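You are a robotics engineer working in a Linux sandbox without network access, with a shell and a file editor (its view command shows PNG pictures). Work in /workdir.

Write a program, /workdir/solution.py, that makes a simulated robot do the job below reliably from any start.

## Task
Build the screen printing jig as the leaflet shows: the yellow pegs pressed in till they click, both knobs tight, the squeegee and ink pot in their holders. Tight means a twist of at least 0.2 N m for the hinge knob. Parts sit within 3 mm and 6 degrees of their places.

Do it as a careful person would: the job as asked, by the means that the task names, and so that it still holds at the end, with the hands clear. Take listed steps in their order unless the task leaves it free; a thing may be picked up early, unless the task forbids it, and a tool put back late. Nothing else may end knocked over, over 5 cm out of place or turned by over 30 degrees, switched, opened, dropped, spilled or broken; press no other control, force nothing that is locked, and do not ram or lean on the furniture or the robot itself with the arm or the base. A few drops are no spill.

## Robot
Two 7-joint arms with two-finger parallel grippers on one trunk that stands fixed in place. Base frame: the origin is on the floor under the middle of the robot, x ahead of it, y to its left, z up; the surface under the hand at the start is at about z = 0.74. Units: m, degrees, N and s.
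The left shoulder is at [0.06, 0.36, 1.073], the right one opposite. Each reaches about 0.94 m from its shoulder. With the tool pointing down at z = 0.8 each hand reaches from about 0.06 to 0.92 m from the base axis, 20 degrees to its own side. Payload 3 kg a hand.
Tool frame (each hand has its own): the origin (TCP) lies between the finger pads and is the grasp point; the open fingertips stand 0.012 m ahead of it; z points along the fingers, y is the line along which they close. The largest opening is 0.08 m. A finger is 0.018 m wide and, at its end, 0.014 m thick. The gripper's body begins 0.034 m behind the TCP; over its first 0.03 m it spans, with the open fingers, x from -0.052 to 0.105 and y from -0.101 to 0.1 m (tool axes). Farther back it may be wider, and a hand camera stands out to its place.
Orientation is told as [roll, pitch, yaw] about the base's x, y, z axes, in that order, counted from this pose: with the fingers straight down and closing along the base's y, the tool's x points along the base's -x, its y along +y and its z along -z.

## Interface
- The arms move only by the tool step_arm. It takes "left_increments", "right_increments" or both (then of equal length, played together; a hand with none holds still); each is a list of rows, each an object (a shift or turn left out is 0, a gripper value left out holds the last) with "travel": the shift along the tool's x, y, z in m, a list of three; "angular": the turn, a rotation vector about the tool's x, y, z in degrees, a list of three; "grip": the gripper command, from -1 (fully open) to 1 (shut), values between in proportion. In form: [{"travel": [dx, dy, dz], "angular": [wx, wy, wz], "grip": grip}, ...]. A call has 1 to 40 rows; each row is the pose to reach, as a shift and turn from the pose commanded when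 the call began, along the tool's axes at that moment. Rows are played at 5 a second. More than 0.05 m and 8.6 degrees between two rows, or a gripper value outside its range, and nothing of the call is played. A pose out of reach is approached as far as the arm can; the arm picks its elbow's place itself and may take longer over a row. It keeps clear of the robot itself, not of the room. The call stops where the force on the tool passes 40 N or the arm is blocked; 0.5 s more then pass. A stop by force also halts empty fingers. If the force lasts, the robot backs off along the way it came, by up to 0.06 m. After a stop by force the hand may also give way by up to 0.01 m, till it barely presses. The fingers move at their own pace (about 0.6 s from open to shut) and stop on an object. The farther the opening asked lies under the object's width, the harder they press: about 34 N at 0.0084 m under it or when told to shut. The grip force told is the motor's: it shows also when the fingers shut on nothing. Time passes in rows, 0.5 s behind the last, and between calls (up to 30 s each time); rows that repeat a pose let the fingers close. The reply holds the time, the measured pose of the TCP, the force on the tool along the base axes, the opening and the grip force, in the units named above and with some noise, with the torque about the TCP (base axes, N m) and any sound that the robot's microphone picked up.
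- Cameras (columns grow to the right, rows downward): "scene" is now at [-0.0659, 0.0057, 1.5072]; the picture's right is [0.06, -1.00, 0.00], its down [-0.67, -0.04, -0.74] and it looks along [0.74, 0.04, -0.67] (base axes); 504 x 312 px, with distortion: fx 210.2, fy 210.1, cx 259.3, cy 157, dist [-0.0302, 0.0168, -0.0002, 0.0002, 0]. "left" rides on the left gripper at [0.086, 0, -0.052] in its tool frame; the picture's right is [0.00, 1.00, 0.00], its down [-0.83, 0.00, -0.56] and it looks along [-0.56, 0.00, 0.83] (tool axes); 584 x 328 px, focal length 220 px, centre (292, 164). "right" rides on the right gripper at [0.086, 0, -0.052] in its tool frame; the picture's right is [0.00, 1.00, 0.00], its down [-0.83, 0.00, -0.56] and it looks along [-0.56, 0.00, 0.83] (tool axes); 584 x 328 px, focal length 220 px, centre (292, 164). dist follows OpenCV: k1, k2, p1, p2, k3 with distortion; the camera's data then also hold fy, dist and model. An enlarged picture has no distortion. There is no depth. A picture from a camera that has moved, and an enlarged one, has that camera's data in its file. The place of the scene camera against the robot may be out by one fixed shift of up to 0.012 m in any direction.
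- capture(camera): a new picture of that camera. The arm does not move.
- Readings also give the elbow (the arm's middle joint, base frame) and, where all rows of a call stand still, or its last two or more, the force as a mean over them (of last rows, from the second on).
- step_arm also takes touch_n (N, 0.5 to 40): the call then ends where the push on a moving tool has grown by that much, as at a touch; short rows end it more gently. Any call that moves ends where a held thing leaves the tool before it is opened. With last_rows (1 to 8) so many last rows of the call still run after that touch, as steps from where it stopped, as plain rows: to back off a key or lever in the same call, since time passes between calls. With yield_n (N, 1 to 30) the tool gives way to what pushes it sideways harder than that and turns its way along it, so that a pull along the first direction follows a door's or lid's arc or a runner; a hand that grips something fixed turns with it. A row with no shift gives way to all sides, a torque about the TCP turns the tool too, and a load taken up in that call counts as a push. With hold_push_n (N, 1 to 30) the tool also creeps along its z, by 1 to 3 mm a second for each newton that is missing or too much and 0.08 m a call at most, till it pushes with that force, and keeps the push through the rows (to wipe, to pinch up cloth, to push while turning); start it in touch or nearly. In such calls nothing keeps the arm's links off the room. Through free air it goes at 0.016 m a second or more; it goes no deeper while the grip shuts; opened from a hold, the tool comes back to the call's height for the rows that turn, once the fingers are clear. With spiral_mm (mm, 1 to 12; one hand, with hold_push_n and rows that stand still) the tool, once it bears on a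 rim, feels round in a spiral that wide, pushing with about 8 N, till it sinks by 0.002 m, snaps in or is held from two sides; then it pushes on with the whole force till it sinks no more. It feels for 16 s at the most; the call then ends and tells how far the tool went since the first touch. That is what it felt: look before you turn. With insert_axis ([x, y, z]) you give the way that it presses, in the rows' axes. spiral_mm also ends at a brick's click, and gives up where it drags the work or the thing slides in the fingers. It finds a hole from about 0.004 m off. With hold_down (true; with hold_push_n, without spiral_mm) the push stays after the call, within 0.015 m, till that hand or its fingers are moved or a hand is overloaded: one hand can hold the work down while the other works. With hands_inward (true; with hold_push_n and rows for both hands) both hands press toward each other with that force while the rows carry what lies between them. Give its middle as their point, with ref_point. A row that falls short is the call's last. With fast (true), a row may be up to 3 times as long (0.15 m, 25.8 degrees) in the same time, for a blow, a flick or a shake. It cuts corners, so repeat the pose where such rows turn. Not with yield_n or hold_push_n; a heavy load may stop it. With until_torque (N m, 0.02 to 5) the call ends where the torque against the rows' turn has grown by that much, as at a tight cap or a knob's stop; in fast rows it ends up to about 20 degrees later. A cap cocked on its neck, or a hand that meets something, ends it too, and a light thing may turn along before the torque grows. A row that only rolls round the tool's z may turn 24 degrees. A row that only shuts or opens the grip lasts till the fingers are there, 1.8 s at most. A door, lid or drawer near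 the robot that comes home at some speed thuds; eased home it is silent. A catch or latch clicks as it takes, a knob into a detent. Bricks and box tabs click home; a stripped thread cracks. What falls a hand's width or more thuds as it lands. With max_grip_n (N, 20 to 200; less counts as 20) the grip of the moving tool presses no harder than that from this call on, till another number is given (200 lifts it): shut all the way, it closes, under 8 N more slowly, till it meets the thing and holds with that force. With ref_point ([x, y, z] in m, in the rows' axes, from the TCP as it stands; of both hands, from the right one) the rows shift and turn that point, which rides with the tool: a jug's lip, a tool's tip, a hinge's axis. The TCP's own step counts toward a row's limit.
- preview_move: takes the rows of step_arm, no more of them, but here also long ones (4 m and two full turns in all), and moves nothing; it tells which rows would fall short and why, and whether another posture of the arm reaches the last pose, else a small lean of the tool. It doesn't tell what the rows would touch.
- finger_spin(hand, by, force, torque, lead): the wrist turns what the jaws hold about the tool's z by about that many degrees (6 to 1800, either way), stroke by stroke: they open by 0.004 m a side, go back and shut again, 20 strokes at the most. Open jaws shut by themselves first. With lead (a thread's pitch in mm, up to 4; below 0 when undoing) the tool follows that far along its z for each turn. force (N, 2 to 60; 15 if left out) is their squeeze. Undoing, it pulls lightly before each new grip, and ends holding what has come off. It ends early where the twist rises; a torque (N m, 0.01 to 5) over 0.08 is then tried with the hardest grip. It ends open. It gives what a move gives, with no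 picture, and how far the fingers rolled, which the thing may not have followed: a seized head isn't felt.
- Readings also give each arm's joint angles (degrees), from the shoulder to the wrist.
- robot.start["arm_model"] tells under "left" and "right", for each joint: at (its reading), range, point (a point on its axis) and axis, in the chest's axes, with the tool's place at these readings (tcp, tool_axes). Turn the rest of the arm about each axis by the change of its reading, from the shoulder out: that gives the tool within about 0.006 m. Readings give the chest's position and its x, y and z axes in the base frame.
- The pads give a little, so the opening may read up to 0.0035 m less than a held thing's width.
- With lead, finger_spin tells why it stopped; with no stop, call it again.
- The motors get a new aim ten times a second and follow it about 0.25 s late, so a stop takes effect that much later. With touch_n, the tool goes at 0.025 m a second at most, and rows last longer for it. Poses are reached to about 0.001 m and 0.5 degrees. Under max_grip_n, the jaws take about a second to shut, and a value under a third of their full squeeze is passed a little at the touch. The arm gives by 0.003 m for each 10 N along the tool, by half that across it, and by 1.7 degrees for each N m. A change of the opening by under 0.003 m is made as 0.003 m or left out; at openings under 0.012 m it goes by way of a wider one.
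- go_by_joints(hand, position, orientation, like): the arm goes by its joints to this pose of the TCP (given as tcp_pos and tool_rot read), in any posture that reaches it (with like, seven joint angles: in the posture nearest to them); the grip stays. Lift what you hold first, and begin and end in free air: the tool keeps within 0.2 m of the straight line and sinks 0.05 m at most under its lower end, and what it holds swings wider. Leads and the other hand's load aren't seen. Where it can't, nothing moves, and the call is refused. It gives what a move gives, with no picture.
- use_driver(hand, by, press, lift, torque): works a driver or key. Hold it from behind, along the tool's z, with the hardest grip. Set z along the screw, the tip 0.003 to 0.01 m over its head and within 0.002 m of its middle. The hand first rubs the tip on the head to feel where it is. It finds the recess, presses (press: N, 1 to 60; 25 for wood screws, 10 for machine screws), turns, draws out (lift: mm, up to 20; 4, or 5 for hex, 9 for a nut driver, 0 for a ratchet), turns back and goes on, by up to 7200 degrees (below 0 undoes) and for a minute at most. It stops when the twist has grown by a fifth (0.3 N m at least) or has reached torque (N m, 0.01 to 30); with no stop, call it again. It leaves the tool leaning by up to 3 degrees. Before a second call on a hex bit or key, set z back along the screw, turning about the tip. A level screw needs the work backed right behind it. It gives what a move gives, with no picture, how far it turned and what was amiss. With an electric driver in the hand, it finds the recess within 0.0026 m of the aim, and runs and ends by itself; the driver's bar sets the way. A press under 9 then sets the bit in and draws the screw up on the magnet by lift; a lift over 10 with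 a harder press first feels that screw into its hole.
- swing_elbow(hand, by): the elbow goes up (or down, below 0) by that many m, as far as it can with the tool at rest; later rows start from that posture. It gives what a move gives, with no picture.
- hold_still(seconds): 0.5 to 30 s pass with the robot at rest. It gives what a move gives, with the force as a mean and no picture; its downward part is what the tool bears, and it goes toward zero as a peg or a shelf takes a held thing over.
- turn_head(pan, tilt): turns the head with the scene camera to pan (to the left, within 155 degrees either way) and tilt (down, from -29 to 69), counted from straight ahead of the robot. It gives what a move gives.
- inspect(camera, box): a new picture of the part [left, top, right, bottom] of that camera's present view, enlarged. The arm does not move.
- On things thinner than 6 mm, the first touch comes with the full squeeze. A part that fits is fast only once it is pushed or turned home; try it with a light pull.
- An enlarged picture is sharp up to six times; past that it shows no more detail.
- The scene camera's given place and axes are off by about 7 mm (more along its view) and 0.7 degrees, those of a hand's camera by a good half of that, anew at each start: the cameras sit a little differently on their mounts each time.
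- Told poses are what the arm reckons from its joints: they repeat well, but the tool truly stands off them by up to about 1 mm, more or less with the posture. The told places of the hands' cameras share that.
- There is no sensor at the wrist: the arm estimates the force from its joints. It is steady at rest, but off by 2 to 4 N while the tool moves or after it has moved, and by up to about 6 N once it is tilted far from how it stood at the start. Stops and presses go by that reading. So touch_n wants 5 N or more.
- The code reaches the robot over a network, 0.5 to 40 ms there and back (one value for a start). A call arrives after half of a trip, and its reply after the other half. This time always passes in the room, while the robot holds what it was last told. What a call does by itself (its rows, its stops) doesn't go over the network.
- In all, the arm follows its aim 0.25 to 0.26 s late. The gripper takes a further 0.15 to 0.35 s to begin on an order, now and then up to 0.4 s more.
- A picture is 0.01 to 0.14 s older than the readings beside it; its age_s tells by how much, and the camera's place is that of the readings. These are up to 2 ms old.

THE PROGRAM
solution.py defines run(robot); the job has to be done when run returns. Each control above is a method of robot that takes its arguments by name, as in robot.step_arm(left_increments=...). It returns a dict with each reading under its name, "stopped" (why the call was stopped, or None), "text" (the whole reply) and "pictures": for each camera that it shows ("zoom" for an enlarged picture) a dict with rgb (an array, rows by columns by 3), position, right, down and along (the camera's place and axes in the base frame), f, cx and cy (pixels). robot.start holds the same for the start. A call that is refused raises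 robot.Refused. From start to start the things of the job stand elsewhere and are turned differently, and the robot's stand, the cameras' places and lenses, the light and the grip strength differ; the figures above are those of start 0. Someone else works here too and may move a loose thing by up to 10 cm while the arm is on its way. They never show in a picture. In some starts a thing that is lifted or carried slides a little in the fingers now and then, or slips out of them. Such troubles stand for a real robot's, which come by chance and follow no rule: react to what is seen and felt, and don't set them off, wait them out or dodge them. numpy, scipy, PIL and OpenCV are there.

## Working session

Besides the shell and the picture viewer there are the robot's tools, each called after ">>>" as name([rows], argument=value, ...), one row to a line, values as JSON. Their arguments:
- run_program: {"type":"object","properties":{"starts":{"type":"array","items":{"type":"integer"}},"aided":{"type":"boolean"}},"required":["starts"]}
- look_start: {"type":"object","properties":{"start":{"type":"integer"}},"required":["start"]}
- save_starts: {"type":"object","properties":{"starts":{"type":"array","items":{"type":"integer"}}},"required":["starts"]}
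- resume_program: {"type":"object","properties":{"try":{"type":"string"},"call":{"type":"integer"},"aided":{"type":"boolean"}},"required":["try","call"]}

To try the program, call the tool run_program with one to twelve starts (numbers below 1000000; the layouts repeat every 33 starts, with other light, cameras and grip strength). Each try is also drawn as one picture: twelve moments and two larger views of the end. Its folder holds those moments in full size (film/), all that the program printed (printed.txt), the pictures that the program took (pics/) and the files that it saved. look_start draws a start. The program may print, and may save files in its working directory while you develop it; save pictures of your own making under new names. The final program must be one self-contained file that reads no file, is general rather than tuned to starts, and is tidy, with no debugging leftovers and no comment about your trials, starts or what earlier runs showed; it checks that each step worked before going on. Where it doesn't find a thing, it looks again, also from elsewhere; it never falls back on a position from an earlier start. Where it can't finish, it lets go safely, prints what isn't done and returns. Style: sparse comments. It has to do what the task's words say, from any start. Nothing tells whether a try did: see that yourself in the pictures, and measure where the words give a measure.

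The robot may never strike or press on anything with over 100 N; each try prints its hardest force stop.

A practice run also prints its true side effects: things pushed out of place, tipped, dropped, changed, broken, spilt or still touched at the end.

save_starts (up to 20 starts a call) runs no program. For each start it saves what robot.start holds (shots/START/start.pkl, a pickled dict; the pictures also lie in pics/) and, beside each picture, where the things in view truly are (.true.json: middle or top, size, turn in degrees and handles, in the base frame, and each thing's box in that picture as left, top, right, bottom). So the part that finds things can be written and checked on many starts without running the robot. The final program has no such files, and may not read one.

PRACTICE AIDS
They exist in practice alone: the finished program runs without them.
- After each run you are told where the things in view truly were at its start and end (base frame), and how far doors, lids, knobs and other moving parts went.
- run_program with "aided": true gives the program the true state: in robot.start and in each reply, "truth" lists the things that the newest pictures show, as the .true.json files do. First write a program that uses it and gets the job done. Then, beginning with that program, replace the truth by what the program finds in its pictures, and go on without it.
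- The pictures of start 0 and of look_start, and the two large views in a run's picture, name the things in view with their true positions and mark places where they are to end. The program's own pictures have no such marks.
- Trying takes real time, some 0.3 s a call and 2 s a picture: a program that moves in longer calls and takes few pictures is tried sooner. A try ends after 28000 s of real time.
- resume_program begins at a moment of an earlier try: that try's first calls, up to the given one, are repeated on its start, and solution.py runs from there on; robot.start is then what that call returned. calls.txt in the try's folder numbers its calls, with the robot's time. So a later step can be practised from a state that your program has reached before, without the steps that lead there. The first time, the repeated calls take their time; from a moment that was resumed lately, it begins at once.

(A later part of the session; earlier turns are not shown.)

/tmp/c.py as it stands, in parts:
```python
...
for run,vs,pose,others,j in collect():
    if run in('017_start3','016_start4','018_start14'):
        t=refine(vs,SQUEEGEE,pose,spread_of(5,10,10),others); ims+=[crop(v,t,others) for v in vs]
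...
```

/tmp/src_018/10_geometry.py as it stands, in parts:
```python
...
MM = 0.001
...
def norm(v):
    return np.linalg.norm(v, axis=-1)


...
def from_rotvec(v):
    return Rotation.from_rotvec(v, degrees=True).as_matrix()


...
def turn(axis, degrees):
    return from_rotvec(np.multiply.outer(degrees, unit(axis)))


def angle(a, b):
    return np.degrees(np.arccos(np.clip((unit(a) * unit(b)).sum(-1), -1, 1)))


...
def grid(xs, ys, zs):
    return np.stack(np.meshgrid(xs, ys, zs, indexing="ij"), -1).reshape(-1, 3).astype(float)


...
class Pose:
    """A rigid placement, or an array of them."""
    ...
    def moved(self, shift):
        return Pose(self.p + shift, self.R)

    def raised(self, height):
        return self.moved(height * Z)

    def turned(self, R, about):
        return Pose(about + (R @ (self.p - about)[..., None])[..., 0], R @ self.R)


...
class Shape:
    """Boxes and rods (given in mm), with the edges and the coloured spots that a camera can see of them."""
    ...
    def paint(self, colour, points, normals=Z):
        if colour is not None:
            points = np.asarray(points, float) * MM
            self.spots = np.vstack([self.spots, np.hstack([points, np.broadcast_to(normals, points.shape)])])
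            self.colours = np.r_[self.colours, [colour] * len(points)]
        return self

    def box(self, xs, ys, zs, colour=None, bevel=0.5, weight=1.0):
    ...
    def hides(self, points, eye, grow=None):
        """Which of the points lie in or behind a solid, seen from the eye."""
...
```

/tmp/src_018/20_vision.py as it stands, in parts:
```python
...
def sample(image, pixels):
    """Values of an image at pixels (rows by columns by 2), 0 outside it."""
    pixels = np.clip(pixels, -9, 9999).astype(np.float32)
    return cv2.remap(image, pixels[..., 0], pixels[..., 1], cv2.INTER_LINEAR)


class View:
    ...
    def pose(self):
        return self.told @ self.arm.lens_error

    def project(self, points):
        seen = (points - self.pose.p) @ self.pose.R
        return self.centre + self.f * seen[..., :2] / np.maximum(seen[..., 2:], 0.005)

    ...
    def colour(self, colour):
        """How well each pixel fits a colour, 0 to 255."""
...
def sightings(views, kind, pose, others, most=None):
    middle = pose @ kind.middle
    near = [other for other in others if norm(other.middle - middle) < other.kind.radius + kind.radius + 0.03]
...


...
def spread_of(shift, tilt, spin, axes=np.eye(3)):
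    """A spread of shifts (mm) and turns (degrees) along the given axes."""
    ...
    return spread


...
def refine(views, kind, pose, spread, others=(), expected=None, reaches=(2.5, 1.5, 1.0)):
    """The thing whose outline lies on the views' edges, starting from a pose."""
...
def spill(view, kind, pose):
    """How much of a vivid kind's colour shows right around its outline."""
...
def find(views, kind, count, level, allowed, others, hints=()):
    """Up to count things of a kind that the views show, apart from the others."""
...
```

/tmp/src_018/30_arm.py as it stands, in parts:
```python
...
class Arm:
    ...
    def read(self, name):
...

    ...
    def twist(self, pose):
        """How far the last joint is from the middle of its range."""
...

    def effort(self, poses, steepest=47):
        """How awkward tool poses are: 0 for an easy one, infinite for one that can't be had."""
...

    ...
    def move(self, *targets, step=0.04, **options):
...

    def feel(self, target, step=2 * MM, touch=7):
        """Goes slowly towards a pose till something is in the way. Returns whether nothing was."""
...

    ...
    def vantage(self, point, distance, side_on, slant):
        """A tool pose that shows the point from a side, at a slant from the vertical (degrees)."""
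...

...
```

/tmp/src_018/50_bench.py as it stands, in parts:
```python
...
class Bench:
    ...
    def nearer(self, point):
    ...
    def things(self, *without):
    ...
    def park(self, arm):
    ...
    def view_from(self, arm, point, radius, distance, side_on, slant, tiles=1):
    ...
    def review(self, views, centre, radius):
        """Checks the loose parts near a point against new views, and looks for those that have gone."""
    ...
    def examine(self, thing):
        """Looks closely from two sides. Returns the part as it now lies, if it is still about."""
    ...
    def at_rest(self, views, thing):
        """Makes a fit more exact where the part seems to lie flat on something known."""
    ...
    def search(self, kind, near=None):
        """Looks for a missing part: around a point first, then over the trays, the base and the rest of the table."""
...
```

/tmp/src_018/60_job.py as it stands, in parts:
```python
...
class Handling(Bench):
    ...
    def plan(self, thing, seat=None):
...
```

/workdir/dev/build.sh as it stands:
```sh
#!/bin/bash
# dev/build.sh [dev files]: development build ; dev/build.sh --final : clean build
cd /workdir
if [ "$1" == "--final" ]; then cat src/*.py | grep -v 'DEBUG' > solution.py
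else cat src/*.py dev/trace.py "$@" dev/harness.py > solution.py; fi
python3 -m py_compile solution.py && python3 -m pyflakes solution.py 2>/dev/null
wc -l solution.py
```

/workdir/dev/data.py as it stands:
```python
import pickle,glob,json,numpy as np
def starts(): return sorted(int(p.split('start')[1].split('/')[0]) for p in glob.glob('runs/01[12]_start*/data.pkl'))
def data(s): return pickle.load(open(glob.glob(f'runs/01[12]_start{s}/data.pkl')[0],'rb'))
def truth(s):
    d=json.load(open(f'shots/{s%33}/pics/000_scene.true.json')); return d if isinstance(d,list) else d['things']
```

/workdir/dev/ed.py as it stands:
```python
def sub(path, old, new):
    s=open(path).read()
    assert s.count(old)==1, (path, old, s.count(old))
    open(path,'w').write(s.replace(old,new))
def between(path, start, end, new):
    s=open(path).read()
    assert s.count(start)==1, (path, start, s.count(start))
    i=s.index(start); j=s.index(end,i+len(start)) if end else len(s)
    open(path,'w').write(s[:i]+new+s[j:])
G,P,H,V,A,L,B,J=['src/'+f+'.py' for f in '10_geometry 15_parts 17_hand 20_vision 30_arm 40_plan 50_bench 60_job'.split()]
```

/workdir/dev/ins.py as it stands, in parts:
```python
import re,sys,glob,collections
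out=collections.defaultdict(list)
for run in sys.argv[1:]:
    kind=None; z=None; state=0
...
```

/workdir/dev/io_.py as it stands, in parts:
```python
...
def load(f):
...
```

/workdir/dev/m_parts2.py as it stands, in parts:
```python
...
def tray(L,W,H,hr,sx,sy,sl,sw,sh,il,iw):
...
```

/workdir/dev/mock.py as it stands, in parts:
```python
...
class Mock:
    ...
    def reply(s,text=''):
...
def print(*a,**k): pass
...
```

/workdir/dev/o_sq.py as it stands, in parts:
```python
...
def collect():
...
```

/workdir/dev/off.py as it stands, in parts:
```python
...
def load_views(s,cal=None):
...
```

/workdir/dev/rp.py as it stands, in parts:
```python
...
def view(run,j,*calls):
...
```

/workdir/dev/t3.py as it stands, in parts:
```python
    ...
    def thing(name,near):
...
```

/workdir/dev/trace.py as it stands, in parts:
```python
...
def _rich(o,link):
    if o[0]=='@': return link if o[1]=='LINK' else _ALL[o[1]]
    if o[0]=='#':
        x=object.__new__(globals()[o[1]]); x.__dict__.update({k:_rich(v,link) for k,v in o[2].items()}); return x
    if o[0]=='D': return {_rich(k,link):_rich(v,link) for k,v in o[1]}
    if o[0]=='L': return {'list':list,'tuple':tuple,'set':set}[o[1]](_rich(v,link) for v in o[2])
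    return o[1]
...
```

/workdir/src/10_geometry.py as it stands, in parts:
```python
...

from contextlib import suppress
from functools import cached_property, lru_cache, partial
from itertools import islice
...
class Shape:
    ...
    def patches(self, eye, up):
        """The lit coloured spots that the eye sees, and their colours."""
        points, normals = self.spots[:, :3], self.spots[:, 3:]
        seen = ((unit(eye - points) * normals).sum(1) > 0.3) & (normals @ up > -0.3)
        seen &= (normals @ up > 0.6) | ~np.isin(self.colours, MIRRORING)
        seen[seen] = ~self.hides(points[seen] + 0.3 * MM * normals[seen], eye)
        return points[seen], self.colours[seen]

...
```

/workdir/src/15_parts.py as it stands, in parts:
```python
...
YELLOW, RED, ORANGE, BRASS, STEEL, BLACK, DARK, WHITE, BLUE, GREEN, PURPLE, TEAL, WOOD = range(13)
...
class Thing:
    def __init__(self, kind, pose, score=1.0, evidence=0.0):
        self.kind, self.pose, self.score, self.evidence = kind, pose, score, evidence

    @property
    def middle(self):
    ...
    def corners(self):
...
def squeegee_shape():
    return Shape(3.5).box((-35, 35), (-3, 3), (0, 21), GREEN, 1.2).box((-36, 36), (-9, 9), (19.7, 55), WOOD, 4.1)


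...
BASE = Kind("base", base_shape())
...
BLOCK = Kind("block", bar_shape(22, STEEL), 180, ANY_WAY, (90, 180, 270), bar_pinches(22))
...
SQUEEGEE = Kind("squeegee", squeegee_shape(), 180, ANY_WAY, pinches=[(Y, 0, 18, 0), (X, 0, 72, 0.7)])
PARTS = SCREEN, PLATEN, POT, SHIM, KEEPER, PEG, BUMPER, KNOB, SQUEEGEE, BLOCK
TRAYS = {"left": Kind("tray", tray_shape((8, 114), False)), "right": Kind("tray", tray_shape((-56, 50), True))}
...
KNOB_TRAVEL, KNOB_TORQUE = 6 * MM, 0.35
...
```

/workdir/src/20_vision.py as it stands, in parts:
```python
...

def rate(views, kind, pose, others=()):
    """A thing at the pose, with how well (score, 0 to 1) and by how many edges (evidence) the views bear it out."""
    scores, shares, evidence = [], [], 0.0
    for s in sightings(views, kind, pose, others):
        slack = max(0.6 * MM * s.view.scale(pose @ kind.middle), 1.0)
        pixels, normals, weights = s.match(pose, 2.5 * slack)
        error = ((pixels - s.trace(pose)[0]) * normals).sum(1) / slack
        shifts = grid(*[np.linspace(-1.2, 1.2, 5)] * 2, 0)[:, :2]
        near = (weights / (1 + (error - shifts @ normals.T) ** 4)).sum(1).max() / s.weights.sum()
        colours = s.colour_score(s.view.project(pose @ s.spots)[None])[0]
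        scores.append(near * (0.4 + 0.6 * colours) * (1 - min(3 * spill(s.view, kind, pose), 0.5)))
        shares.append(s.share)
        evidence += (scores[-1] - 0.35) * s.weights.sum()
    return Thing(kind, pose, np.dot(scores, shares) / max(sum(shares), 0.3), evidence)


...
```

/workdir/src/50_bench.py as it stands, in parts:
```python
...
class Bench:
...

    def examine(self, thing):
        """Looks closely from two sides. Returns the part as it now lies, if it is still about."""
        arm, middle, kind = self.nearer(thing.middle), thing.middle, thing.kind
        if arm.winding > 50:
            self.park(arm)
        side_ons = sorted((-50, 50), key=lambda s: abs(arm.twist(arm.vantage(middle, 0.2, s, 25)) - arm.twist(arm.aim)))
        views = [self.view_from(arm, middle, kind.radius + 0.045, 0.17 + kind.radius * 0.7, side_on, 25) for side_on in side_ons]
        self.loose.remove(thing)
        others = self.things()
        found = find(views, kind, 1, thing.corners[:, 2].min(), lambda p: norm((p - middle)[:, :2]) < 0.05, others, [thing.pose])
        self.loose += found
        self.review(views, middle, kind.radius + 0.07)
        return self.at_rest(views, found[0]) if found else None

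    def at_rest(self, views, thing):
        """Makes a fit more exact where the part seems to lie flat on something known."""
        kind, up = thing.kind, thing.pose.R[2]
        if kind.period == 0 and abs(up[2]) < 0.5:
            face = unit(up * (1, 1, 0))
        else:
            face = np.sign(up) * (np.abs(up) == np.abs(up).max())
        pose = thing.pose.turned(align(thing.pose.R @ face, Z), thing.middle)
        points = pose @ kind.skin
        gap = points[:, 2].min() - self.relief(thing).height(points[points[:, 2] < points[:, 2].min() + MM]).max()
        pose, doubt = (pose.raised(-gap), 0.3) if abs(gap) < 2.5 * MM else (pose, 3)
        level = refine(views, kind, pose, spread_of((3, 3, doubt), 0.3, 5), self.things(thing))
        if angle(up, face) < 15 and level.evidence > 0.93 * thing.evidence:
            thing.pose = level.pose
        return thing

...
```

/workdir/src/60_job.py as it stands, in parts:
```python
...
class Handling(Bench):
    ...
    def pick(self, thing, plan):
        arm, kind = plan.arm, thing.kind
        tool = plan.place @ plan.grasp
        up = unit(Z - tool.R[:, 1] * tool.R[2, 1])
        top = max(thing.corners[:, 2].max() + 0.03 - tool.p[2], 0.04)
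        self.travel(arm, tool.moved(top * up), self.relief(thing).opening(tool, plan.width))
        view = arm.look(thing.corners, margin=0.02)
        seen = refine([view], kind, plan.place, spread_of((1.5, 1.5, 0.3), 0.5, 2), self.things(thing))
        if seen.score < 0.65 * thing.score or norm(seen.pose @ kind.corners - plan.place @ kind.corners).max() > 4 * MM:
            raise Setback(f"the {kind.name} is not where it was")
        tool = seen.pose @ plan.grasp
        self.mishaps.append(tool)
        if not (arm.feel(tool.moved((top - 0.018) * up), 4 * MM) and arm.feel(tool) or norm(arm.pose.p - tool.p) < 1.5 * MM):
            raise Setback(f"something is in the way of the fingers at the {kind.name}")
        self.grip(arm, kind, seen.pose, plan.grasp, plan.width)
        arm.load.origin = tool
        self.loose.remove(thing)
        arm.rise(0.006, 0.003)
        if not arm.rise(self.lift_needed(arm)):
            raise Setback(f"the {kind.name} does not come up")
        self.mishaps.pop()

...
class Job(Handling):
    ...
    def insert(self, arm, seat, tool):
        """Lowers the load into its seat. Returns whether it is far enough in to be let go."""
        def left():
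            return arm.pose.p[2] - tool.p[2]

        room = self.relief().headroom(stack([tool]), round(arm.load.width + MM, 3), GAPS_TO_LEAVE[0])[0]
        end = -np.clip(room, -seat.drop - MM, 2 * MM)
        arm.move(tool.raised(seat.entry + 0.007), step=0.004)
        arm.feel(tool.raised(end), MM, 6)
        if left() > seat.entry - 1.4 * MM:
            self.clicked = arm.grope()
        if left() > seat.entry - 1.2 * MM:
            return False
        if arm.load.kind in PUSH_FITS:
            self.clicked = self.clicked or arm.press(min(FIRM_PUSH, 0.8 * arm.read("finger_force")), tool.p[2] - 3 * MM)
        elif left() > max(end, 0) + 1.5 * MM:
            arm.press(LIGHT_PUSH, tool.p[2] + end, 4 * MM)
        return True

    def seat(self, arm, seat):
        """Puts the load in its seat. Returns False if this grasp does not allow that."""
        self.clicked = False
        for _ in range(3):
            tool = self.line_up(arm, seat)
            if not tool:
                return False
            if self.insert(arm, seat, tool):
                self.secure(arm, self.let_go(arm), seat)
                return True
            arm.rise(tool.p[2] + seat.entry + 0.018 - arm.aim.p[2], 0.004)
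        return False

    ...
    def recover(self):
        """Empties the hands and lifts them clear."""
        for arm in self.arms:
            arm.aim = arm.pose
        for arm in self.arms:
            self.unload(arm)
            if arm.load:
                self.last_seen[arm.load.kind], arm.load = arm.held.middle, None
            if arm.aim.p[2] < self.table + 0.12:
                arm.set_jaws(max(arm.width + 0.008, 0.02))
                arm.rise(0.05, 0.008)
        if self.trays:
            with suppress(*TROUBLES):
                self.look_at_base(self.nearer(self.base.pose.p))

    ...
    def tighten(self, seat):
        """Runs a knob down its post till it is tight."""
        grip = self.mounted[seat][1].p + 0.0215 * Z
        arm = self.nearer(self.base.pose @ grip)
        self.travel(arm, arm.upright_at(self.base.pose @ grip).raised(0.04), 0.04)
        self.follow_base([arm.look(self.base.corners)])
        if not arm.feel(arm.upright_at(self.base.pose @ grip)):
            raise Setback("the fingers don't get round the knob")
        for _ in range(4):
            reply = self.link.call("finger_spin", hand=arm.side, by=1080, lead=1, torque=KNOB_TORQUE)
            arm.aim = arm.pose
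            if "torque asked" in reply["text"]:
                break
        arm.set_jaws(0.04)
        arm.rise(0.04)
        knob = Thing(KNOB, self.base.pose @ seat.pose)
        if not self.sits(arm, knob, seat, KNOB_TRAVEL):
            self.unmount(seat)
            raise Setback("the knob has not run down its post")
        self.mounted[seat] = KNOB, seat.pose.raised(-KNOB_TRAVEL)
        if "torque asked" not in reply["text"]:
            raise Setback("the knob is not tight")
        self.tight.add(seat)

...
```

```bash
cd /workdir; python3 - <<'E'
exec(open('dev/ed.py').read())
sub(P,"    return Shape(3.5).box((-35, 35), (-3, 3), (0, 21), GREEN, 1.2).box((-36, 36), (-9, 9), (19.7, 55), WOOD, 4.1)",
"""    shape = Shape(3.5).box((-35, 35), (-3, 3), (0, 20), GREEN, 1.2).box((-36, 36), (-9, 9), (19.8, 55), WOOD, 4.1)
    for side in (-1, 1):
        shape.paint(WOOD, grid((-24, 0, 24), 9 * side, (26, 33, 38, 43, 49)), side * Y)
    return shape.paint(WOOD, grid((-24, -12, 0, 12, 24), 0, 55))""")
sub(P,"""        self.kind, self.pose, self.score, self.evidence = kind, pose, score, evidence
""","""        self.kind, self.pose, self.score, self.evidence = kind, pose, score, evidence
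        self.tries = 0  # at picking it up
""")
sub(V,'''def rate(views''','''def hollow(sighting, pose):
    """How much of the squeegee's wood looks dark, as the slot of its empty stand does."""
    spots = sighting.spots[sighting.colours == WOOD]
    return sample(sighting.view.colour(DARK), sighting.view.project(pose @ spots)[None]).mean() / 255 if len(spots) else 0.0


def rate(views''')
sub(V,"""        scores.append(near * (0.4 + 0.6 * colours) * (1 - min(3 * spill(s.view, kind, pose), 0.5)))
""","""        flaws = spill(s.view, kind, pose) + (hollow(s, pose) if kind is SQUEEGEE else 0)
        scores.append(near * (0.4 + 0.6 * colours) * (1 - min(3 * flaws, 0.5)))
""")
between(B,"    def examine(self, thing):","    def at_rest(",'''    def examine(self, thing):
        """Looks closely from two sides, or from four if in doubt. Returns the part as it now lies, if it is still about."""
        def wrist_turn(side_on):
            return abs(arm.twist(arm.vantage(middle, 0.2, side_on, 25)) - arm.twist(arm.aim))

        arm, middle, kind, views = self.nearer(thing.middle), thing.middle, thing.kind, []
        if arm.winding > 50:
            self.park(arm)
        for side_ons, slant in (((-50, 50), 40 if kind is SQUEEGEE else 25), ((0, 110), 38)):
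            for side_on in sorted(side_ons, key=wrist_turn):
                views.append(self.view_from(arm, middle, kind.radius + 0.045, 0.17 + kind.radius * 0.7, side_on, slant))
            found = find(views, kind, 1, thing.corners[:, 2].min(), lambda p: norm((p - middle)[:, :2]) < 0.05,
                         self.things(thing), [thing.pose])
            if found and found[0].score > 0.57 and not thing.tries:
                break
        self.loose.remove(thing)
        self.loose += found
        self.review(views, middle, kind.radius + 0.07)
        if not found or found[0] not in self.loose:
            return None
        found[0].tries = thing.tries
        return self.at_rest(views, found[0])

''')
sub(J,"""        if seen.score < 0.65 * thing.score or norm(seen.pose @ kind.corners - plan.place @ kind.corners).max() > 4 * MM:
""","""        least, thing.tries = 0.65 * thing.score * 0.75 ** thing.tries, thing.tries + 1
        if seen.score < least or norm(seen.pose @ kind.corners - plan.place @ kind.corners).max() > 4 * MM:
""")
sub(J,"""        arm.move(tool.raised(seat.entry + 0.007), step=0.004)
""","""        if arm.load.kind is SQUEEGEE:
            return self.dip(arm, tool, seat.entry, end)
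        arm.move(tool.raised(seat.entry + 0.007), step=0.004)
""")
sub(J,'''    def seat(self, arm, seat):
''','''    def dip(self, arm, tool, rim, end):
        """Leads the blade into its slot by one corner, and draws that to the slot's end so that the other can't catch."""
        def tilted(way, tilt, height, ahead=0.0, aside=0.0):
            across = np.cross(Z, way)
            return tool.turned(turn(across, tilt), blade.p + 0.035 * way).moved(height * Z + ahead * way + aside * across)

        blade, inside = tool @ arm.load.pose, rim - 5 * MM
        way = min((blade.R[:, 0], -blade.R[:, 0]), key=lambda way: arm.effort(tilted(way, 8, rim), 60))
        for aside in (0, 1.2 * MM, -1.2 * MM):
            arm.move(tilted(way, 8, rim + 6 * MM, -2.5 * MM, aside), step=0.004)
            if arm.feel(tilted(way, 8, inside, -2.5 * MM, aside), MM, 6):
                arm.move(*(tilted(way, tilt, inside, ahead * MM, aside) for tilt, ahead in ((8, 2), (0, 2), (0, 0))), step=MM)
                arm.feel(tilted(way, 0, end, 0, aside), MM, 8)
                return arm.pose.p[2] < tool.p[2] + end + 4 * MM
        return False

    def seat(self, arm, seat):
''')
sub(J,'''            arm.aim = arm.pose
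            if "torque asked" in reply["text"]:
                break
''','''            arm.aim = arm.pose
            slipped_at = re.search(r"at about ([\\d.]+) N m", reply["text"])
            tight = "torque asked" in reply["text"] or bool(slipped_at) and float(slipped_at[1]) > 0.8 * KNOB_TORQUE
            if tight:
                break
''')
sub(J,'''        if "torque asked" not in reply["text"]:
''','''        if not tight:
''')
sub(G,"from contextlib import suppress\n","import re\nfrom contextlib import suppress\n")
E
sed -i "s/x.__dict__.update({k:_rich(v,link) for k,v in o\[2\].items()}); return x/x.__dict__.update({k:_rich(v,link) for k,v in o[2].items()}); x.__dict__.setdefault('tries',0); return x/" dev/rp.py; sed -n 90,140p dev/trace.py; cat dev/o_find.py
```

```text
    def persistent_id(s,o):
        if isinstance(o,Link): return 'LINK'
        if isinstance(o,(Kind,Seat)): return next(k for k,v in _ALL.items() if v is o)
    def reducer_override(s,o):
        return NotImplemented
def _plain(o):
    if isinstance(o,Link): return ('@','LINK')
    if isinstance(o,(Kind,Seat)): return ('@',next(k for k,v in _ALL.items() if v is o))
    if isinstance(o,(Pose,Thing,Load,Arm)): return ('#',type(o).__name__,{k:_plain(v) for k,v in o.__dict__.items()})
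    if isinstance(o,dict): return ('D',[(_plain(k),_plain(v)) for k,v in o.items()])
    if isinstance(o,(list,tuple,set)): return ('L',type(o).__name__,[_plain(v) for v in o])
    return ('=',o)
def _rich(o,link):
    if o[0]=='@': return link if o[1]=='LINK' else _ALL[o[1]]
    if o[0]=='#':
        x=object.__new__(globals()[o[1]]); x.__dict__.update({k:_rich(v,link) for k,v in o[2].items()}); return x
    if o[0]=='D': return {_rich(k,link):_rich(v,link) for k,v in o[1]}
    if o[0]=='L': return {'list':list,'tuple':tuple,'set':set}[o[1]](_rich(v,link) for v in o[2])
    return o[1]
def _snap(job):
    _pk.dump((_plain(job.__dict__),{k:v for k,v in job.link.state.items() if k not in('pictures','truth')}),open(f'st/{_n()}.pkl','wb'))
def _restore(robot,path):
    job=object.__new__(Job); link=Link(robot); d,state=_pk.load(open(path,'rb')); link.state={**state,**link.state}
    job.__dict__.update(_rich(d,link)); _J[0]=job; robot.n=int(_os.path.basename(path)[:-4]); return job
def _snapping(name):
    f=getattr(Job,name,None)
    if f is None: return
    def g(self,*a,**k):
        _J[0]=self; _snap(self); EV('SNAP',name,_d(a),f'mem{_res.getrusage(0).ru_maxrss//1024}'); return f(self,*a,**k)
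    setattr(Job,name,g)
for _name,_after,_q in (('find_base',_cal,0),('feel_base',_ret,1),('stock_up',_stock,0),('examine',_exam,1),('search',None,0),('follow_base',_base,1),
        ('look_in_hand',_hand,1),('pick',None,0),('grip',lambda s,a,r:f'w{a[0].width*1000:.1f} '+_d(_last[0][1]),1),('hand_over',None,0),('set_down',None,0),('line_up',_ret,1),
        ('insert',lambda s,a,r:f'{r} off'+_v(a[0].pose.p-a[2].p,1000),1),('sits',lambda s,a,r:f'{r} '+_fit('sits')(s,a,r),1),('recover',None,0),('make_room',None,0),('roll',None,0),('push',None,0),('put_aside',None,0),('tighten',None,0),('meeting',_ret,1),
        ('draw_base_near',None,0),('put_base_back',None,0),('press_home',None,0),('check',None,0)):
    _wrap(Job,_name,_after,_q)
_wrap(Arm,'press',lambda s,a,r:_d(a)+' '+_d(r),1)
_wrap(Arm,'grope',lambda s,a,r:_d(r),1)
for _name in ('work_on','draw_base_near','put_base_back'): _snapping(_name)
_wrap(Job,'prepare',None,0)
exec(open('dev/off.py').read())
cals=pickle.load(open('dev/cals.pkl','rb'))
NAMES={'screen bumper':BUMPER,'register peg':PEG,'hinge shim':SHIM,'keeper plate':KEEPER,'hinge block':BLOCK,'tag platen':PLATEN,'hinge knob':KNOB,'sealed ink pot':POT,'tag screen':SCREEN,'tag squeegee':SQUEEGEE}
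STOCK={'left':[(SCREEN,1),(POT,1),(SHIM,1),(KEEPER,1),(KNOB,1),(BLOCK,1)],'right':[(PLATEN,1),(SQUEEGEE,1),(SHIM,1),(KEEPER,1),(PEG,3),(BUMPER,1),(KNOB,1),(BLOCK,1)]}
res={}
for s in [int(a) for a in sys.argv[1:]] or starts():
    arms,V=load_views(s,cals[s]); base=Pose(*cals[s]['base']); T=truth(s); ims=[]; res[s]=[]
    for side in('left','right'):
        tray=Thing(TRAYS["left"] if side=='left' else TRAYS["right"],Pose(*cals[s][side+'t']))
        things=[Thing(BASE,base),tray]
        allowed=lambda p:(np.abs(p[:,0]-tray.pose.p[0])<0.22)&(np.abs(p[:,1]-tray.pose.p[1]+(0.02 if side=='right' else 0.0))<0.2)
        line=f'{s:2d}{side[0]}'
        for K,n in STOCK[side]:
            t0=time.time(); f=find(V[side],K,n,0.7483,allowed,things); dt=time.time()-t0; things+=f
            line+=f' {K.name[:4]}({dt:.1f})'+'MISSING '*(n-len(f))
            wrong=[q.evidence for q in DEBUG if all(norm(q.middle-t.middle)>0.015 for t in f)]
            near=[q.evidence/t.evidence for q in DEBUG for t in f if norm(q.middle-t.middle)<0.015 and (norm(q.middle-t.middle)>0.003 or min(angle(q.pose.R[:,2],t.pose.R[:,2]),180*(K not in(SHIM,KEEPER))+angle(q.pose.R[:,2],-t.pose.R[:,2]))>20)]
            w=max(wrong+[0])/min([t.evidence for t in f]+[1e9]); n_=max(near+[0])
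            line+=(' w%.2f'%w)*bool(w>0.4)+(' n%.2f'%n_)*bool(n_>0.6)
            for t in f:
                c=[x for x in T if NAMES.get(x['name']) is K]
                e=min([(t.middle-x['centre'])*1000 for x in c],key=norm) if c else np.zeros(3)
                line+=' %.2f'%t.score+(' t%.0f'%angle(t.pose.R[:,2],Z))*bool(angle(t.pose.R[:,2],Z)>5 and K not in(PEG,))+('[%.1f,%.1f]'%(norm(e[:2]),e[2]) if 3.5<norm(e)<100 else '')
                res[s].append((K.name,t.pose.p,t.pose.R,t.score))
        print(line,flush=True)
        ims+=[draw(V[side][k],things[2:],0.8) for k in(0,1)]
    sheet(ims,2,f'pics/find{s}.png')
    pickle.dump(res[s],open(f'dev/found{s}.pkl','wb'))
```

```bash
cd /workdir; cat > /tmp/d.py <<'E'
exec(open('dev/off.py').read())
cals=pickle.load(open('dev/cals.pkl','rb')); KINDS={k.name:k for k in PARTS}
for s in starts():
    arms,V=load_views(s,cals[s]); base=Pose(*cals[s]['base']); tray=Thing(TRAYS['right'],Pose(*cals[s]['rightt']))
    F=[Thing(KINDS[n],Pose(p,R),q) for n,p,R,q in pickle.load(open(f'dev/found{s}.pkl','rb'))]
    old=[t for t in F if t.kind is SQUEEGEE][0]; things=[Thing(BASE,base),tray]+[t for t in F if t.kind not in(SQUEEGEE,BLOCK)]
    t0=time.time(); f=find(V['right'],SQUEEGEE,2,0.7483,lambda p:norm((p-tray.pose.p)[:,:2])<0.3,things)
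    T=[x for x in truth(s) if 'squee' in x['name']]
    print(s,f'old s{old.score:.2f}',' | '.join(f'{np.round((t.middle-(T[0]["centre"] if T else old.middle))*1000,1)} t{angle(t.pose.R[:,2],Z):.0f} s{t.score:.2f} ev{t.evidence:.0f}' for t in f),f'{time.time()-t0:.0f}s',flush=True)
E
python3 /tmp/d.py; cat > /tmp/e.py <<'E'
exec(open('dev/o_sq.py').read())
for run,vs,pose,others,j in collect():
    t0=time.time(); mid=pose@SQUEEGEE.middle; f=find(vs,SQUEEGEE,2,0.7483,lambda p:norm((p-mid)[:,:2])<0.08,others,[pose])
    ev=open(f'runs/{run}/ev.txt',errors='ignore').read(); line=''
    for m in list(re.finditer(r'^(\d+) t\d+ += look_in_hand squeegee.* s(\d\.\d\d).* in \[(.*?)\]\[(.*?)\] *\n.*follow_base',ev,re.M))[:1]:
        v=view(run,j,int(m[1])-1); t=refine([v],SQUEEGEE,v.arm.pose@Pose(np.array(m[3].split(),float)/1000,from_rotvec(np.array(m[4].split(),float))),spread_of(1,1,1)); line=f' hand {m[2]}>{t.score:.2f}'
    print(run[2:],' | '.join(f'{np.round((t.middle-mid)*1000)} t{angle(t.pose.R[:,2],Z):.0f} s{t.score:.2f} ev{t.evidence:.0f}' for t in f),line,flush=True)
E
python3 /tmp/e.py
```

```text
0 old s0.68 [-0.6 -0.1 -0.4] t91 s0.75 ev122 12s
1 old s0.88 [ 0.1 -0.2  0. ] t76 s0.91 ev167 12s
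2 old s0.78 [-0.1 -0.4  1.1] t0 s0.76 ev100 12s
3 old s0.76 [ 0.4 -1.2  0.5] t90 s0.84 ev147 | [-31.2 -15.9  -2.3] t100 s0.50 ev45 13s
4 old s0.79 [-0.3 -0.4  1.9] t90 s0.77 ev153 | [-29.   19.3  -1. ] t98 s0.53 ev48 12s
5 old s0.83 [-1.2  0.1  1. ] t73 s0.89 ev156 11s
6 old s0.80 [-0.1 -0.1  2.9] t0 s0.86 ev115 12s
7 old s0.71 [-0.1  0.   2.3] t0 s0.75 ev94 12s
8 old s0.80 [-0.5 -0.1  1.3] t0 s0.63 ev71 13s
9 old s0.76 [ 0.4 -2.1  2.4] t1 s0.79 ev104 12s
10 old s0.77 [-0.9 -0.8 -0.5] t0 s0.84 ev109 10s
11 old s0.76 [0.4 0.7 1.2] t92 s0.83 ev117 11s
12 old s0.75 [1.1 0.3 0.6] t1 s0.73 ev72 11s
13 old s0.61 [0.3 0.1 3.4] t77 s0.59 ev83 10s
6_start0 [ 0.  0. -0.] t91 s0.68 ev74  hand 0.92>0.98
6_start1 [-5.  6. -1.] t98 s0.70 ev69  hand 0.97>0.95
6_start12 [-0.  0. -0.] t0 s0.82 ev60  hand 0.99>0.99
6_start4 [ 0. -0.  0.] t90 s0.75 ev80 | [-28.  20.  -2.] t98 s0.58 ev46  hand 0.90>0.93
6_start5 [ 1. -0.  0.] t73 s0.94 ev108 | [-44.  12.  36.] t7 s0.59 ev39  hand 0.99>0.99
6_start6 [0. 0. 1.] t0 s0.87 ev83  hand 0.78>0.92
6_start7 [-0. -0.  0.] t0 s0.80 ev60  hand 0.96>0.86
7_start10 [ 0. -0.  0.] t1 s0.78 ev55  hand 0.92>0.84
7_start11 [-0.  0.  1.] t92 s0.94 ev120  hand 0.99>0.99
7_start13 [-1.  0.  1.] t91 s0.55 ev40  hand 0.94>0.97
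7_start2 [-0. -1. -0.] t1 s0.64 ev51  hand 0.99>0.94
7_start3 [0. 1. 0.] t90 s0.84 ev100  hand 0.95>0.93
7_start39 [-0.  0.  1.] t0 s0.81 ev74  hand 0.88>0.90
7_start8 [-0. -0.  0.] t0 s0.60 ev43  hand 0.82>0.44
8_start14 [-0. -1.  2.] t1 s0.53 ev33 
8_start15 [-0.  0.  1.] t0 s0.90 ev85  hand 0.83>0.78
8_start16 [-0. -0.  0.] t2 s0.75 ev49  hand 1.00>0.99
8_start17 [0. 0. 0.] t1 s0.72 ev50 | [-53.  11.  11.] t6 s0.54 ev27  hand 0.98>0.89
8_start18 [-0. -0.  1.] t0 s0.94 ev94  hand 0.97>0.93
8_start19 [ 0. -0.  1.] t0 s0.68 ev50  hand 0.98>0.97
8_start41 [0. 0. 0.] t1 s0.85 ev88  hand 0.94>0.95
```

```bash
cd /workdir; python3 - <<'E'
exec(open('dev/ed.py').read())
between(V,"def hollow(","def rate(",'''def hollowness(seen, pose):
    """How much of the bare wood looks dark in most of several sightings, as the slot of an empty stand does."""
    shares = [sample(s.view.colour(DARK), s.view.project(pose @ s.spots[s.colours == WOOD])[None]).mean() / 255
              for s in seen if WOOD in s.colours]
    return np.quantile(shares, 0.5, method="lower") if len(shares) > 1 else 0.0


''')
sub(V,"""    scores, shares, evidence = [], [], 0.0
    for s in sightings(views, kind, pose, others):
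""","""    scores, shares, evidence = [], [], 0.0
    seen = sightings(views, kind, pose, others)
    hollow = hollowness(seen, pose) if kind is SQUEEGEE else 0.0
    for s in seen:
""")
sub(V,"""        flaws = spill(s.view, kind, pose) + (hollow(s, pose) if kind is SQUEEGEE else 0)
        scores.append(near * (0.4 + 0.6 * colours) * (1 - min(3 * flaws, 0.5)))
""","""        scores.append(near * (0.4 + 0.6 * colours) * (1 - min(3 * spill(s.view, kind, pose) + 5 * hollow, 0.5)))
""")
E
(python3 /tmp/d.py > /tmp/d.out &  python3 /tmp/e.py > /tmp/e.out; wait); cat /tmp/d.out /tmp/e.out
```

```text
0 old s0.68 [-0.6 -0.1 -0.4] t91 s0.75 ev123 10s
1 old s0.88 [ 0.1 -0.2  0. ] t76 s0.92 ev170 10s
2 old s0.78 [-0.1 -0.4  1.1] t0 s0.76 ev100 11s
3 old s0.76 [ 0.4 -1.2  0.5] t90 s0.84 ev149 | [-31.2 -15.9  -2.3] t100 s0.57 ev63 11s
4 old s0.79 [-0.3 -0.4  1.9] t90 s0.85 ev179 11s
5 old s0.83 [-1.2  0.1  1. ] t73 s0.89 ev157 10s
6 old s0.80 [-0.1 -0.1  2.9] t0 s0.86 ev115 11s
7 old s0.71 [-0.1  0.   2.3] t0 s0.75 ev94 11s
8 old s0.80 [-0.5 -0.1  1.3] t0 s0.54 ev46 11s
9 old s0.76 [ 0.4 -2.1  2.4] t1 s0.79 ev104 10s
10 old s0.77 [-0.9 -0.8 -0.5] t0 s0.84 ev109 10s
11 old s0.76 [0.4 0.7 1.2] t92 s0.83 ev117 11s
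12 old s0.75 [1.1 0.3 0.6] t1 s0.73 ev72 10s
13 old s0.61 [0.3 0.1 3.4] t77 s0.60 ev85 10s
6_start0 [ 0.  0. -0.] t91 s0.67 ev73  hand 0.92>0.98
6_start1 [-5.  6. -1.] t98 s0.87 ev104  hand 0.97>0.95
6_start12 [-0.  0. -0.] t0 s0.82 ev60  hand 0.99>0.99
6_start4 [ 0. -0.  0.] t90 s0.86 ev102 | [-28.  20.  -2.] t98 s0.50 ev29  hand 0.90>0.93
6_start5 [ 1. -0.  0.] t73 s0.94 ev108 | [-44.  12.  36.] t7 s0.59 ev39  hand 0.99>0.99
6_start6 [0. 0. 1.] t0 s0.87 ev83  hand 0.78>0.92
6_start7 [-0. -0.  0.] t0 s0.80 ev60  hand 0.96>0.86
7_start10 [ 0. -0.  0.] t1 s0.79 ev57  hand 0.92>0.87
7_start11 [-0.  0.  1.] t92 s0.94 ev120  hand 0.99>0.99
7_start13 [-1.  0.  1.] t91 s0.50 ev31  hand 0.94>0.97
7_start2 [-0. -1. -0.] t1 s0.64 ev51 | [-69. -46.  -1.] t1 s0.50 ev12  hand 0.99>0.94
7_start3 [0. 1. 0.] t90 s0.85 ev101  hand 0.95>0.93
7_start39 [-0.  0.  1.] t0 s0.81 ev74  hand 0.88>0.90
7_start8 [-0. -0.  0.] t0 s0.73 ev68  hand 0.82>0.88
8_start14 [-0. -1.  2.] t1 s0.53 ev33 
8_start15 [-0.  0.  1.] t0 s0.90 ev85  hand 0.83>0.78
8_start16 [-0. -0.  0.] t2 s0.75 ev49  hand 1.00>0.99
8_start17 [0. 0. 0.] t1 s0.72 ev50 | [-53.  11.  11.] t6 s0.54 ev27  hand 0.98>0.98
8_start18 [-0. -0.  1.] t0 s0.94 ev94  hand 0.97>0.93
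8_start19 [ 0. -0.  1.] t0 s0.68 ev50  hand 0.98>0.97
8_start41 [0. 0. 0.] t1 s0.85 ev88  hand 0.94>0.95
```

```bash
cd /workdir; sed -i "s/if run in('017_start3','016_start4','018_start14')/if run in('017_start13','017_start8','017_start2')/" /tmp/c.py; python3 /tmp/c.py; python3 -c "
from PIL import Image; im=Image.open('/tmp/m.jpg'); im.resize((im.width*3//4,im.height*3//4)).save('/tmp/m.jpg')"
```

```text
017_start13 [share1.00 w0.97 near0.74 col0.95 spill0.00]
017_start13 [share1.00 w0.86 near0.78 col0.83 spill0.00]
017_start2 [share1.00 w0.92 near0.67 col0.50 spill0.00]
017_start2 [share1.00 w0.85 near0.77 col1.00 spill0.00]
017_start8 [share1.00 w0.95 near0.86 col0.50 spill0.00]
017_start8 [share1.00 w0.97 near0.87 col1.00 spill0.00]
```

View /tmp/m.jpg

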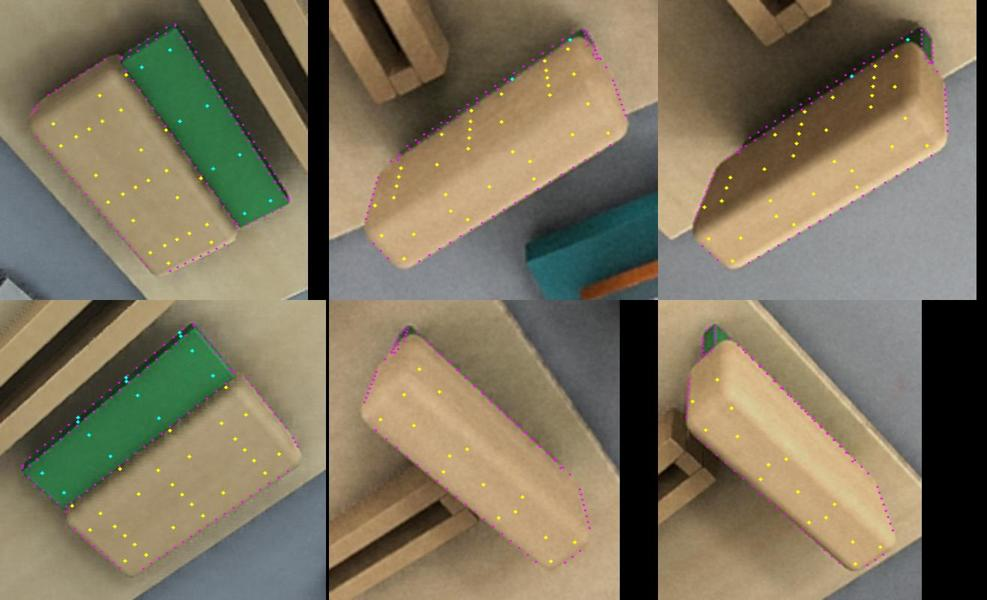

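```bash
cd /workdir; python3 - <<'E'
exec(open('dev/ed.py').read())
between(V,"def hollowness(","def rate(",'''def hollowness(seen, pose):
    """How much of a wooden top looks dark in most of several sightings, as the slot of an empty stand does."""
    shares = []
    for s in seen:
        spots = pose @ s.spots[s.colours == WOOD]
        if len(spots):
            top = spots[spots[:, 2] > spots[:, 2].max() - 4 * MM]
            shares.append(sample(s.view.colour(DARK), s.view.project(top)[None]).mean() / 255)
    return np.quantile(shares, 0.5, method="lower") if len(shares) > 1 else 0.0


''')
sub(P,"""    for side in (-1, 1):
        shape.paint(WOOD, grid((-24, 0, 24), 9 * side, (26, 33, 38, 43, 49)), side * Y)
    return shape.paint(WOOD, grid((-24, -12, 0, 12, 24), 0, 55))""","""    return shape.paint(WOOD, grid((-24, -12, 0, 12, 24), (-2, 2), 55))""")
sub(V,"+ 5 * hollow, 0.5)))","+ 4 * hollow, 0.5)))")
E
(python3 /tmp/d.py > /tmp/d.out &  python3 /tmp/e.py > /tmp/e.out; wait); cat /tmp/d.out /tmp/e.out | sed 's/hand.*//' | awk '{printf "%s ;", $0} NR%2==0{print ""}'
```

```text
0 old s0.68 [-0.6 -0.1 -0.4] t91 s0.75 ev122 | [-126.3   47.5   -0.5] t5 s0.52 ev24 10s ;1 old s0.88 [ 0.1 -0.2  0. ] t76 s0.92 ev170 10s ;
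2 old s0.78 [-0.1 -0.4  1.1] t0 s0.76 ev100 10s ;3 old s0.76 [ 0.4 -1.2  0.5] t90 s0.83 ev146 | [-31.2 -15.9  -2.3] t100 s0.60 ev70 12s ;
4 old s0.79 [-0.3 -0.4  1.9] t90 s0.83 ev174 | [-29.   19.3  -1. ] t98 s0.65 ev79 11s ;5 old s0.83 [-1.2  0.1  1. ] t73 s0.90 ev160 10s ;
6 old s0.80 [-0.1 -0.1  2.9] t0 s0.86 ev115 10s ;7 old s0.71 [-0.1  0.   2.3] t0 s0.75 ev94 11s ;
8 old s0.80 [-0.5 -0.1  1.3] t0 s0.79 ev109 11s ;9 old s0.76 [ 0.3 -2.1  2.4] t1 s0.78 ev103 10s ;
10 old s0.77 [-0.9 -0.8 -0.5] t0 s0.84 ev109 10s ;11 old s0.76 [0.4 0.7 1.2] t92 s0.83 ev117 10s ;
12 old s0.75 [1.1 0.3 0.6] t1 s0.73 ev72 10s ;13 old s0.61 [0.4 0.  3.1] t77 s0.59 ev85 10s ;
6_start0 [ 0.  0. -0.] t91 s0.74 ev90   ;6_start1 [-5.  6. -1.] t98 s0.85 ev100   ;
6_start12 [-0.  0. -0.] t0 s0.82 ev60   ;6_start4 [ 0. -0.  0.] t90 s0.85 ev100 | [-28.  20.  -2.] t98 s0.62 ev53   ;
6_start5 [ 1. -0.  0.] t73 s0.94 ev108 | [-44.  18.  26.] t8 s0.56 ev28   ;6_start6 [0. 0. 1.] t0 s0.87 ev83   ;
6_start7 [-0. -0.  0.] t0 s0.80 ev60   ;7_start10 [ 0. -0.  0.] t1 s0.79 ev57   ;
7_start11 [-0.  0.  1.] t92 s0.94 ev120   ;7_start13 [-1.  0.  1.] t91 s0.69 ev68   ;
7_start2 [-0. -1. -0.] t1 s0.64 ev51 | [-69. -46.  -2.] t1 s0.51 ev13   ;7_start3 [0. 1. 0.] t90 s0.84 ev100   ;
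7_start39 [-0.  0.  1.] t0 s0.81 ev74   ;7_start8 [-0. -0.  0.] t0 s0.73 ev68   ;
8_start14 [-0. -1.  1.] t1 s0.53 ev33  ;8_start15 [-0.  0.  1.] t0 s0.90 ev85   ;
8_start16 [-0. -0.  0.] t2 s0.75 ev49   ;8_start17 [0. 0. 0.] t1 s0.72 ev50 | [-57.  10.   9.] t5 s0.50 ev19   ;
8_start18 [-0. -0.  1.] t0 s0.94 ev94   ;8_start19 [ 0. -0.  1.] t0 s0.68 ev50   ;
8_start41 [0. 0. 0.] t1 s0.85 ev88   ;
```

```bash
cd /workdir; python3 - <<'E'
exec(open('dev/ed.py').read())
sub(G,"~self.hides(points[seen] + 0.3 * MM * normals[seen], eye)","~self.hides(points[seen] + 0.3 * MM * normals[seen], eye, 0)")
E
(python3 /tmp/e.py > /tmp/e.out & python3 dev/mock.py 8 0 5 > /tmp/mock.out; wait); cat /tmp/e.out | awk '{printf "%s ;", $0} NR%2==0{print ""}'; cat /tmp/mock.out; grep -l _restore dev/*.py; cat dev/harness.py
```

```text
6_start0 [ 0.  0. -0.] t91 s0.74 ev90  hand 0.92>0.98 ;6_start1 [-5.  6. -1.] t98 s0.85 ev100  hand 0.97>0.95 ;
6_start12 [-0.  0. -0.] t0 s0.82 ev60  hand 0.99>0.99 ;6_start4 [ 0. -0.  0.] t90 s0.85 ev100 | [-28.  20.  -2.] t98 s0.62 ev53  hand 0.90>0.93 ;
6_start5 [ 1. -0.  0.] t73 s0.94 ev108 | [-44.  18.  26.] t8 s0.56 ev28  hand 0.99>0.99 ;6_start6 [0. 0. 1.] t0 s0.87 ev83  hand 0.78>0.92 ;
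6_start7 [-0. -0.  0.] t0 s0.87 ev69  hand 0.96>0.86 ;7_start10 [ 0. -0.  0.] t1 s0.79 ev57  hand 0.92>0.87 ;
7_start11 [-0.  0.  1.] t92 s0.94 ev120  hand 0.99>0.99 ;7_start13 [-1.  0.  1.] t91 s0.69 ev68  hand 0.94>0.97 ;
7_start2 [-0. -1. -0.] t1 s0.74 ev69 | [-69. -46.  -2.] t1 s0.51 ev13  hand 0.99>0.94 ;7_start3 [0. 1. 0.] t90 s0.84 ev100  hand 0.95>0.93 ;
7_start39 [-0.  0.  1.] t0 s0.81 ev74  hand 0.88>0.90 ;7_start8 [-0. -0.  0.] t0 s0.86 ev91  hand 0.82>0.88 ;
8_start14 [-0. -0.  0.] t0 s0.71 ev48  ;8_start15 [-0.  0.  1.] t0 s0.90 ev85  hand 0.83>0.78 ;
8_start16 [-0. -0.  0.] t2 s0.75 ev49  hand 1.00>0.99 ;8_start17 [0. 0. 0.] t1 s0.83 ev69 | [-57.  10.   9.] t5 s0.50 ev19  hand 0.98>0.98 ;
8_start18 [-0. -0.  1.] t0 s0.94 ev94  hand 0.97>0.93 ;8_start19 [ 0. -0.  2.] t0 s0.68 ev51  hand 0.98>0.97 ;
8_start41 [0. 0. 0.] t1 s0.85 ev88  hand 0.94>0.95 ;8 1037s/302/cpu46/169MB  pull84 peg:R peg:RD7w14 peg:RH4w7 peg:RD9w24 peg:LH4w7 bump:R pull16 plat:R shim:L shim:R bloc:L bloc:R scre:L keep:L keep:R knob:L knob:R ink :L sque:R(push) ['r load hits tray@pick<work_on']
0 1037s/305/cpu47/179MB  pull66 peg:R peg:RD6w14 peg:RH4w7 peg:RD9w24 peg:RH4w7 bump:R plat:R shim:L shim:R bloc:L bloc:R scre:L keep:L keep:R knob:L knob:R ink :L sque:RH3w72(push) ['r load hits tray@pick<work_on', 'l load hits leaflet@pick<work_on']
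5 1094s/326/cpu60/207MB  pull66 peg:R peg:RD7w14 peg:RH4w7 peg:ROOM(roll) peg:RD8w24 peg:RH4w7 bump:RD6w16 bump:RH4w7 plat:R shim:L shim:R bloc:L bloc:R scre:L keep:L keep:R knob:L knob:R ink :L sque:R4w72(push) ['r load hits tray@pick<work_on', 'r hand hits peg@roll<make_room<work_on']
dev/trace.py


# ---- dev harness
import time as _time, re as _re, traceback as _tb
np.set_printoptions(precision=2,suppress=True,linewidth=200)
_log=open('log.txt','w')
def LOG(*x): print(*x,file=_log,flush=True)
def _short(t):
    for a,b in (('the force on the tool changed by as much as was asked','TOUCH'),("; the commanded pose now lies on the row's line, as far along as the tool got",'~line'),('; the commanded pose is now the measured one','~meas'),(' (right hand)',''),(' (left hand)',''),('tool went since the first touch','went'),('it sank and bears again, or is held from two sides','SANK')): t=t.replace(a,b)
    return t
class Spy:
    def __init__(s,robot): s._r=robot; s.start=robot.start; s.Refused=robot.Refused; s.n=0; s.truth=robot.start.get('truth')
    def __getattr__(s,name):
        f=getattr(s._r,name)
        def g(**a):
            t0=_time.time()
            try: r=f(**a)
            except s.Refused as e:
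                LOG('  REFUSED',name,e); raise
            s.n+=1; dt=_time.time()-t0
            if r.get('truth'): s.truth=r['truth']
            if name=='preview_move':
                LOG(f'  [{s.n}] preview',r['text'][:150].replace('\n',' ')); return r
            if name in('inspect','capture'):
                LOG(f'  [{s.n}] {name} {a.get("camera")} ({dt:.1f})'); return r
            sides=[k[:-11] for k in a if k.endswith('_increments')] or [a.get('hand','right')]
            opt={k:v for k,v in a.items() if not k.endswith('_increments') and k not in('insert_axis','like','orientation','position','hand')}
            extra=[l for l in r['text'].split('\n') if not _re.match(r'(time_s|left_|right_|chest|head|left joints|right joints|\w+ joints)',l)]
            for side in sides:
                rows=a.get(side+'_increments',[])
                LOG(f'  [{s.n}] t{r["time_s"]:.0f}({dt:.1f}) {side[0]} {name[:6]}{len(rows)}',opt or '',np.array(r[side+'_tcp_pos'])*1000,np.array(r[side+'_tool_rot']),'F',np.array(r[side+'_ft_force']),'T',np.array(r[side+'_torque']),'w%.1f'%(r[side+'_grip_width']*1000),'g%.0f'%r[side+'_finger_force'],'q'+','.join('%.0f'%q for q in r[side+'_joint angles']),_short(' | '.join(extra)))
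            return r
        return g
_run=run
def run(robot):
    t=_time.time()
    try: _run(Spy(robot))
    except Exception:
        LOG(_tb.format_exc()); print(_tb.format_exc().strip().split("\n")[-1][:200])
    LOG('real time',_time.time()-t)
```

```bash
cd /workdir; dev/build.sh; rm -rf /tmp/src_019; cp -r src /tmp/src_019
```

```text
2498 solution.py
```

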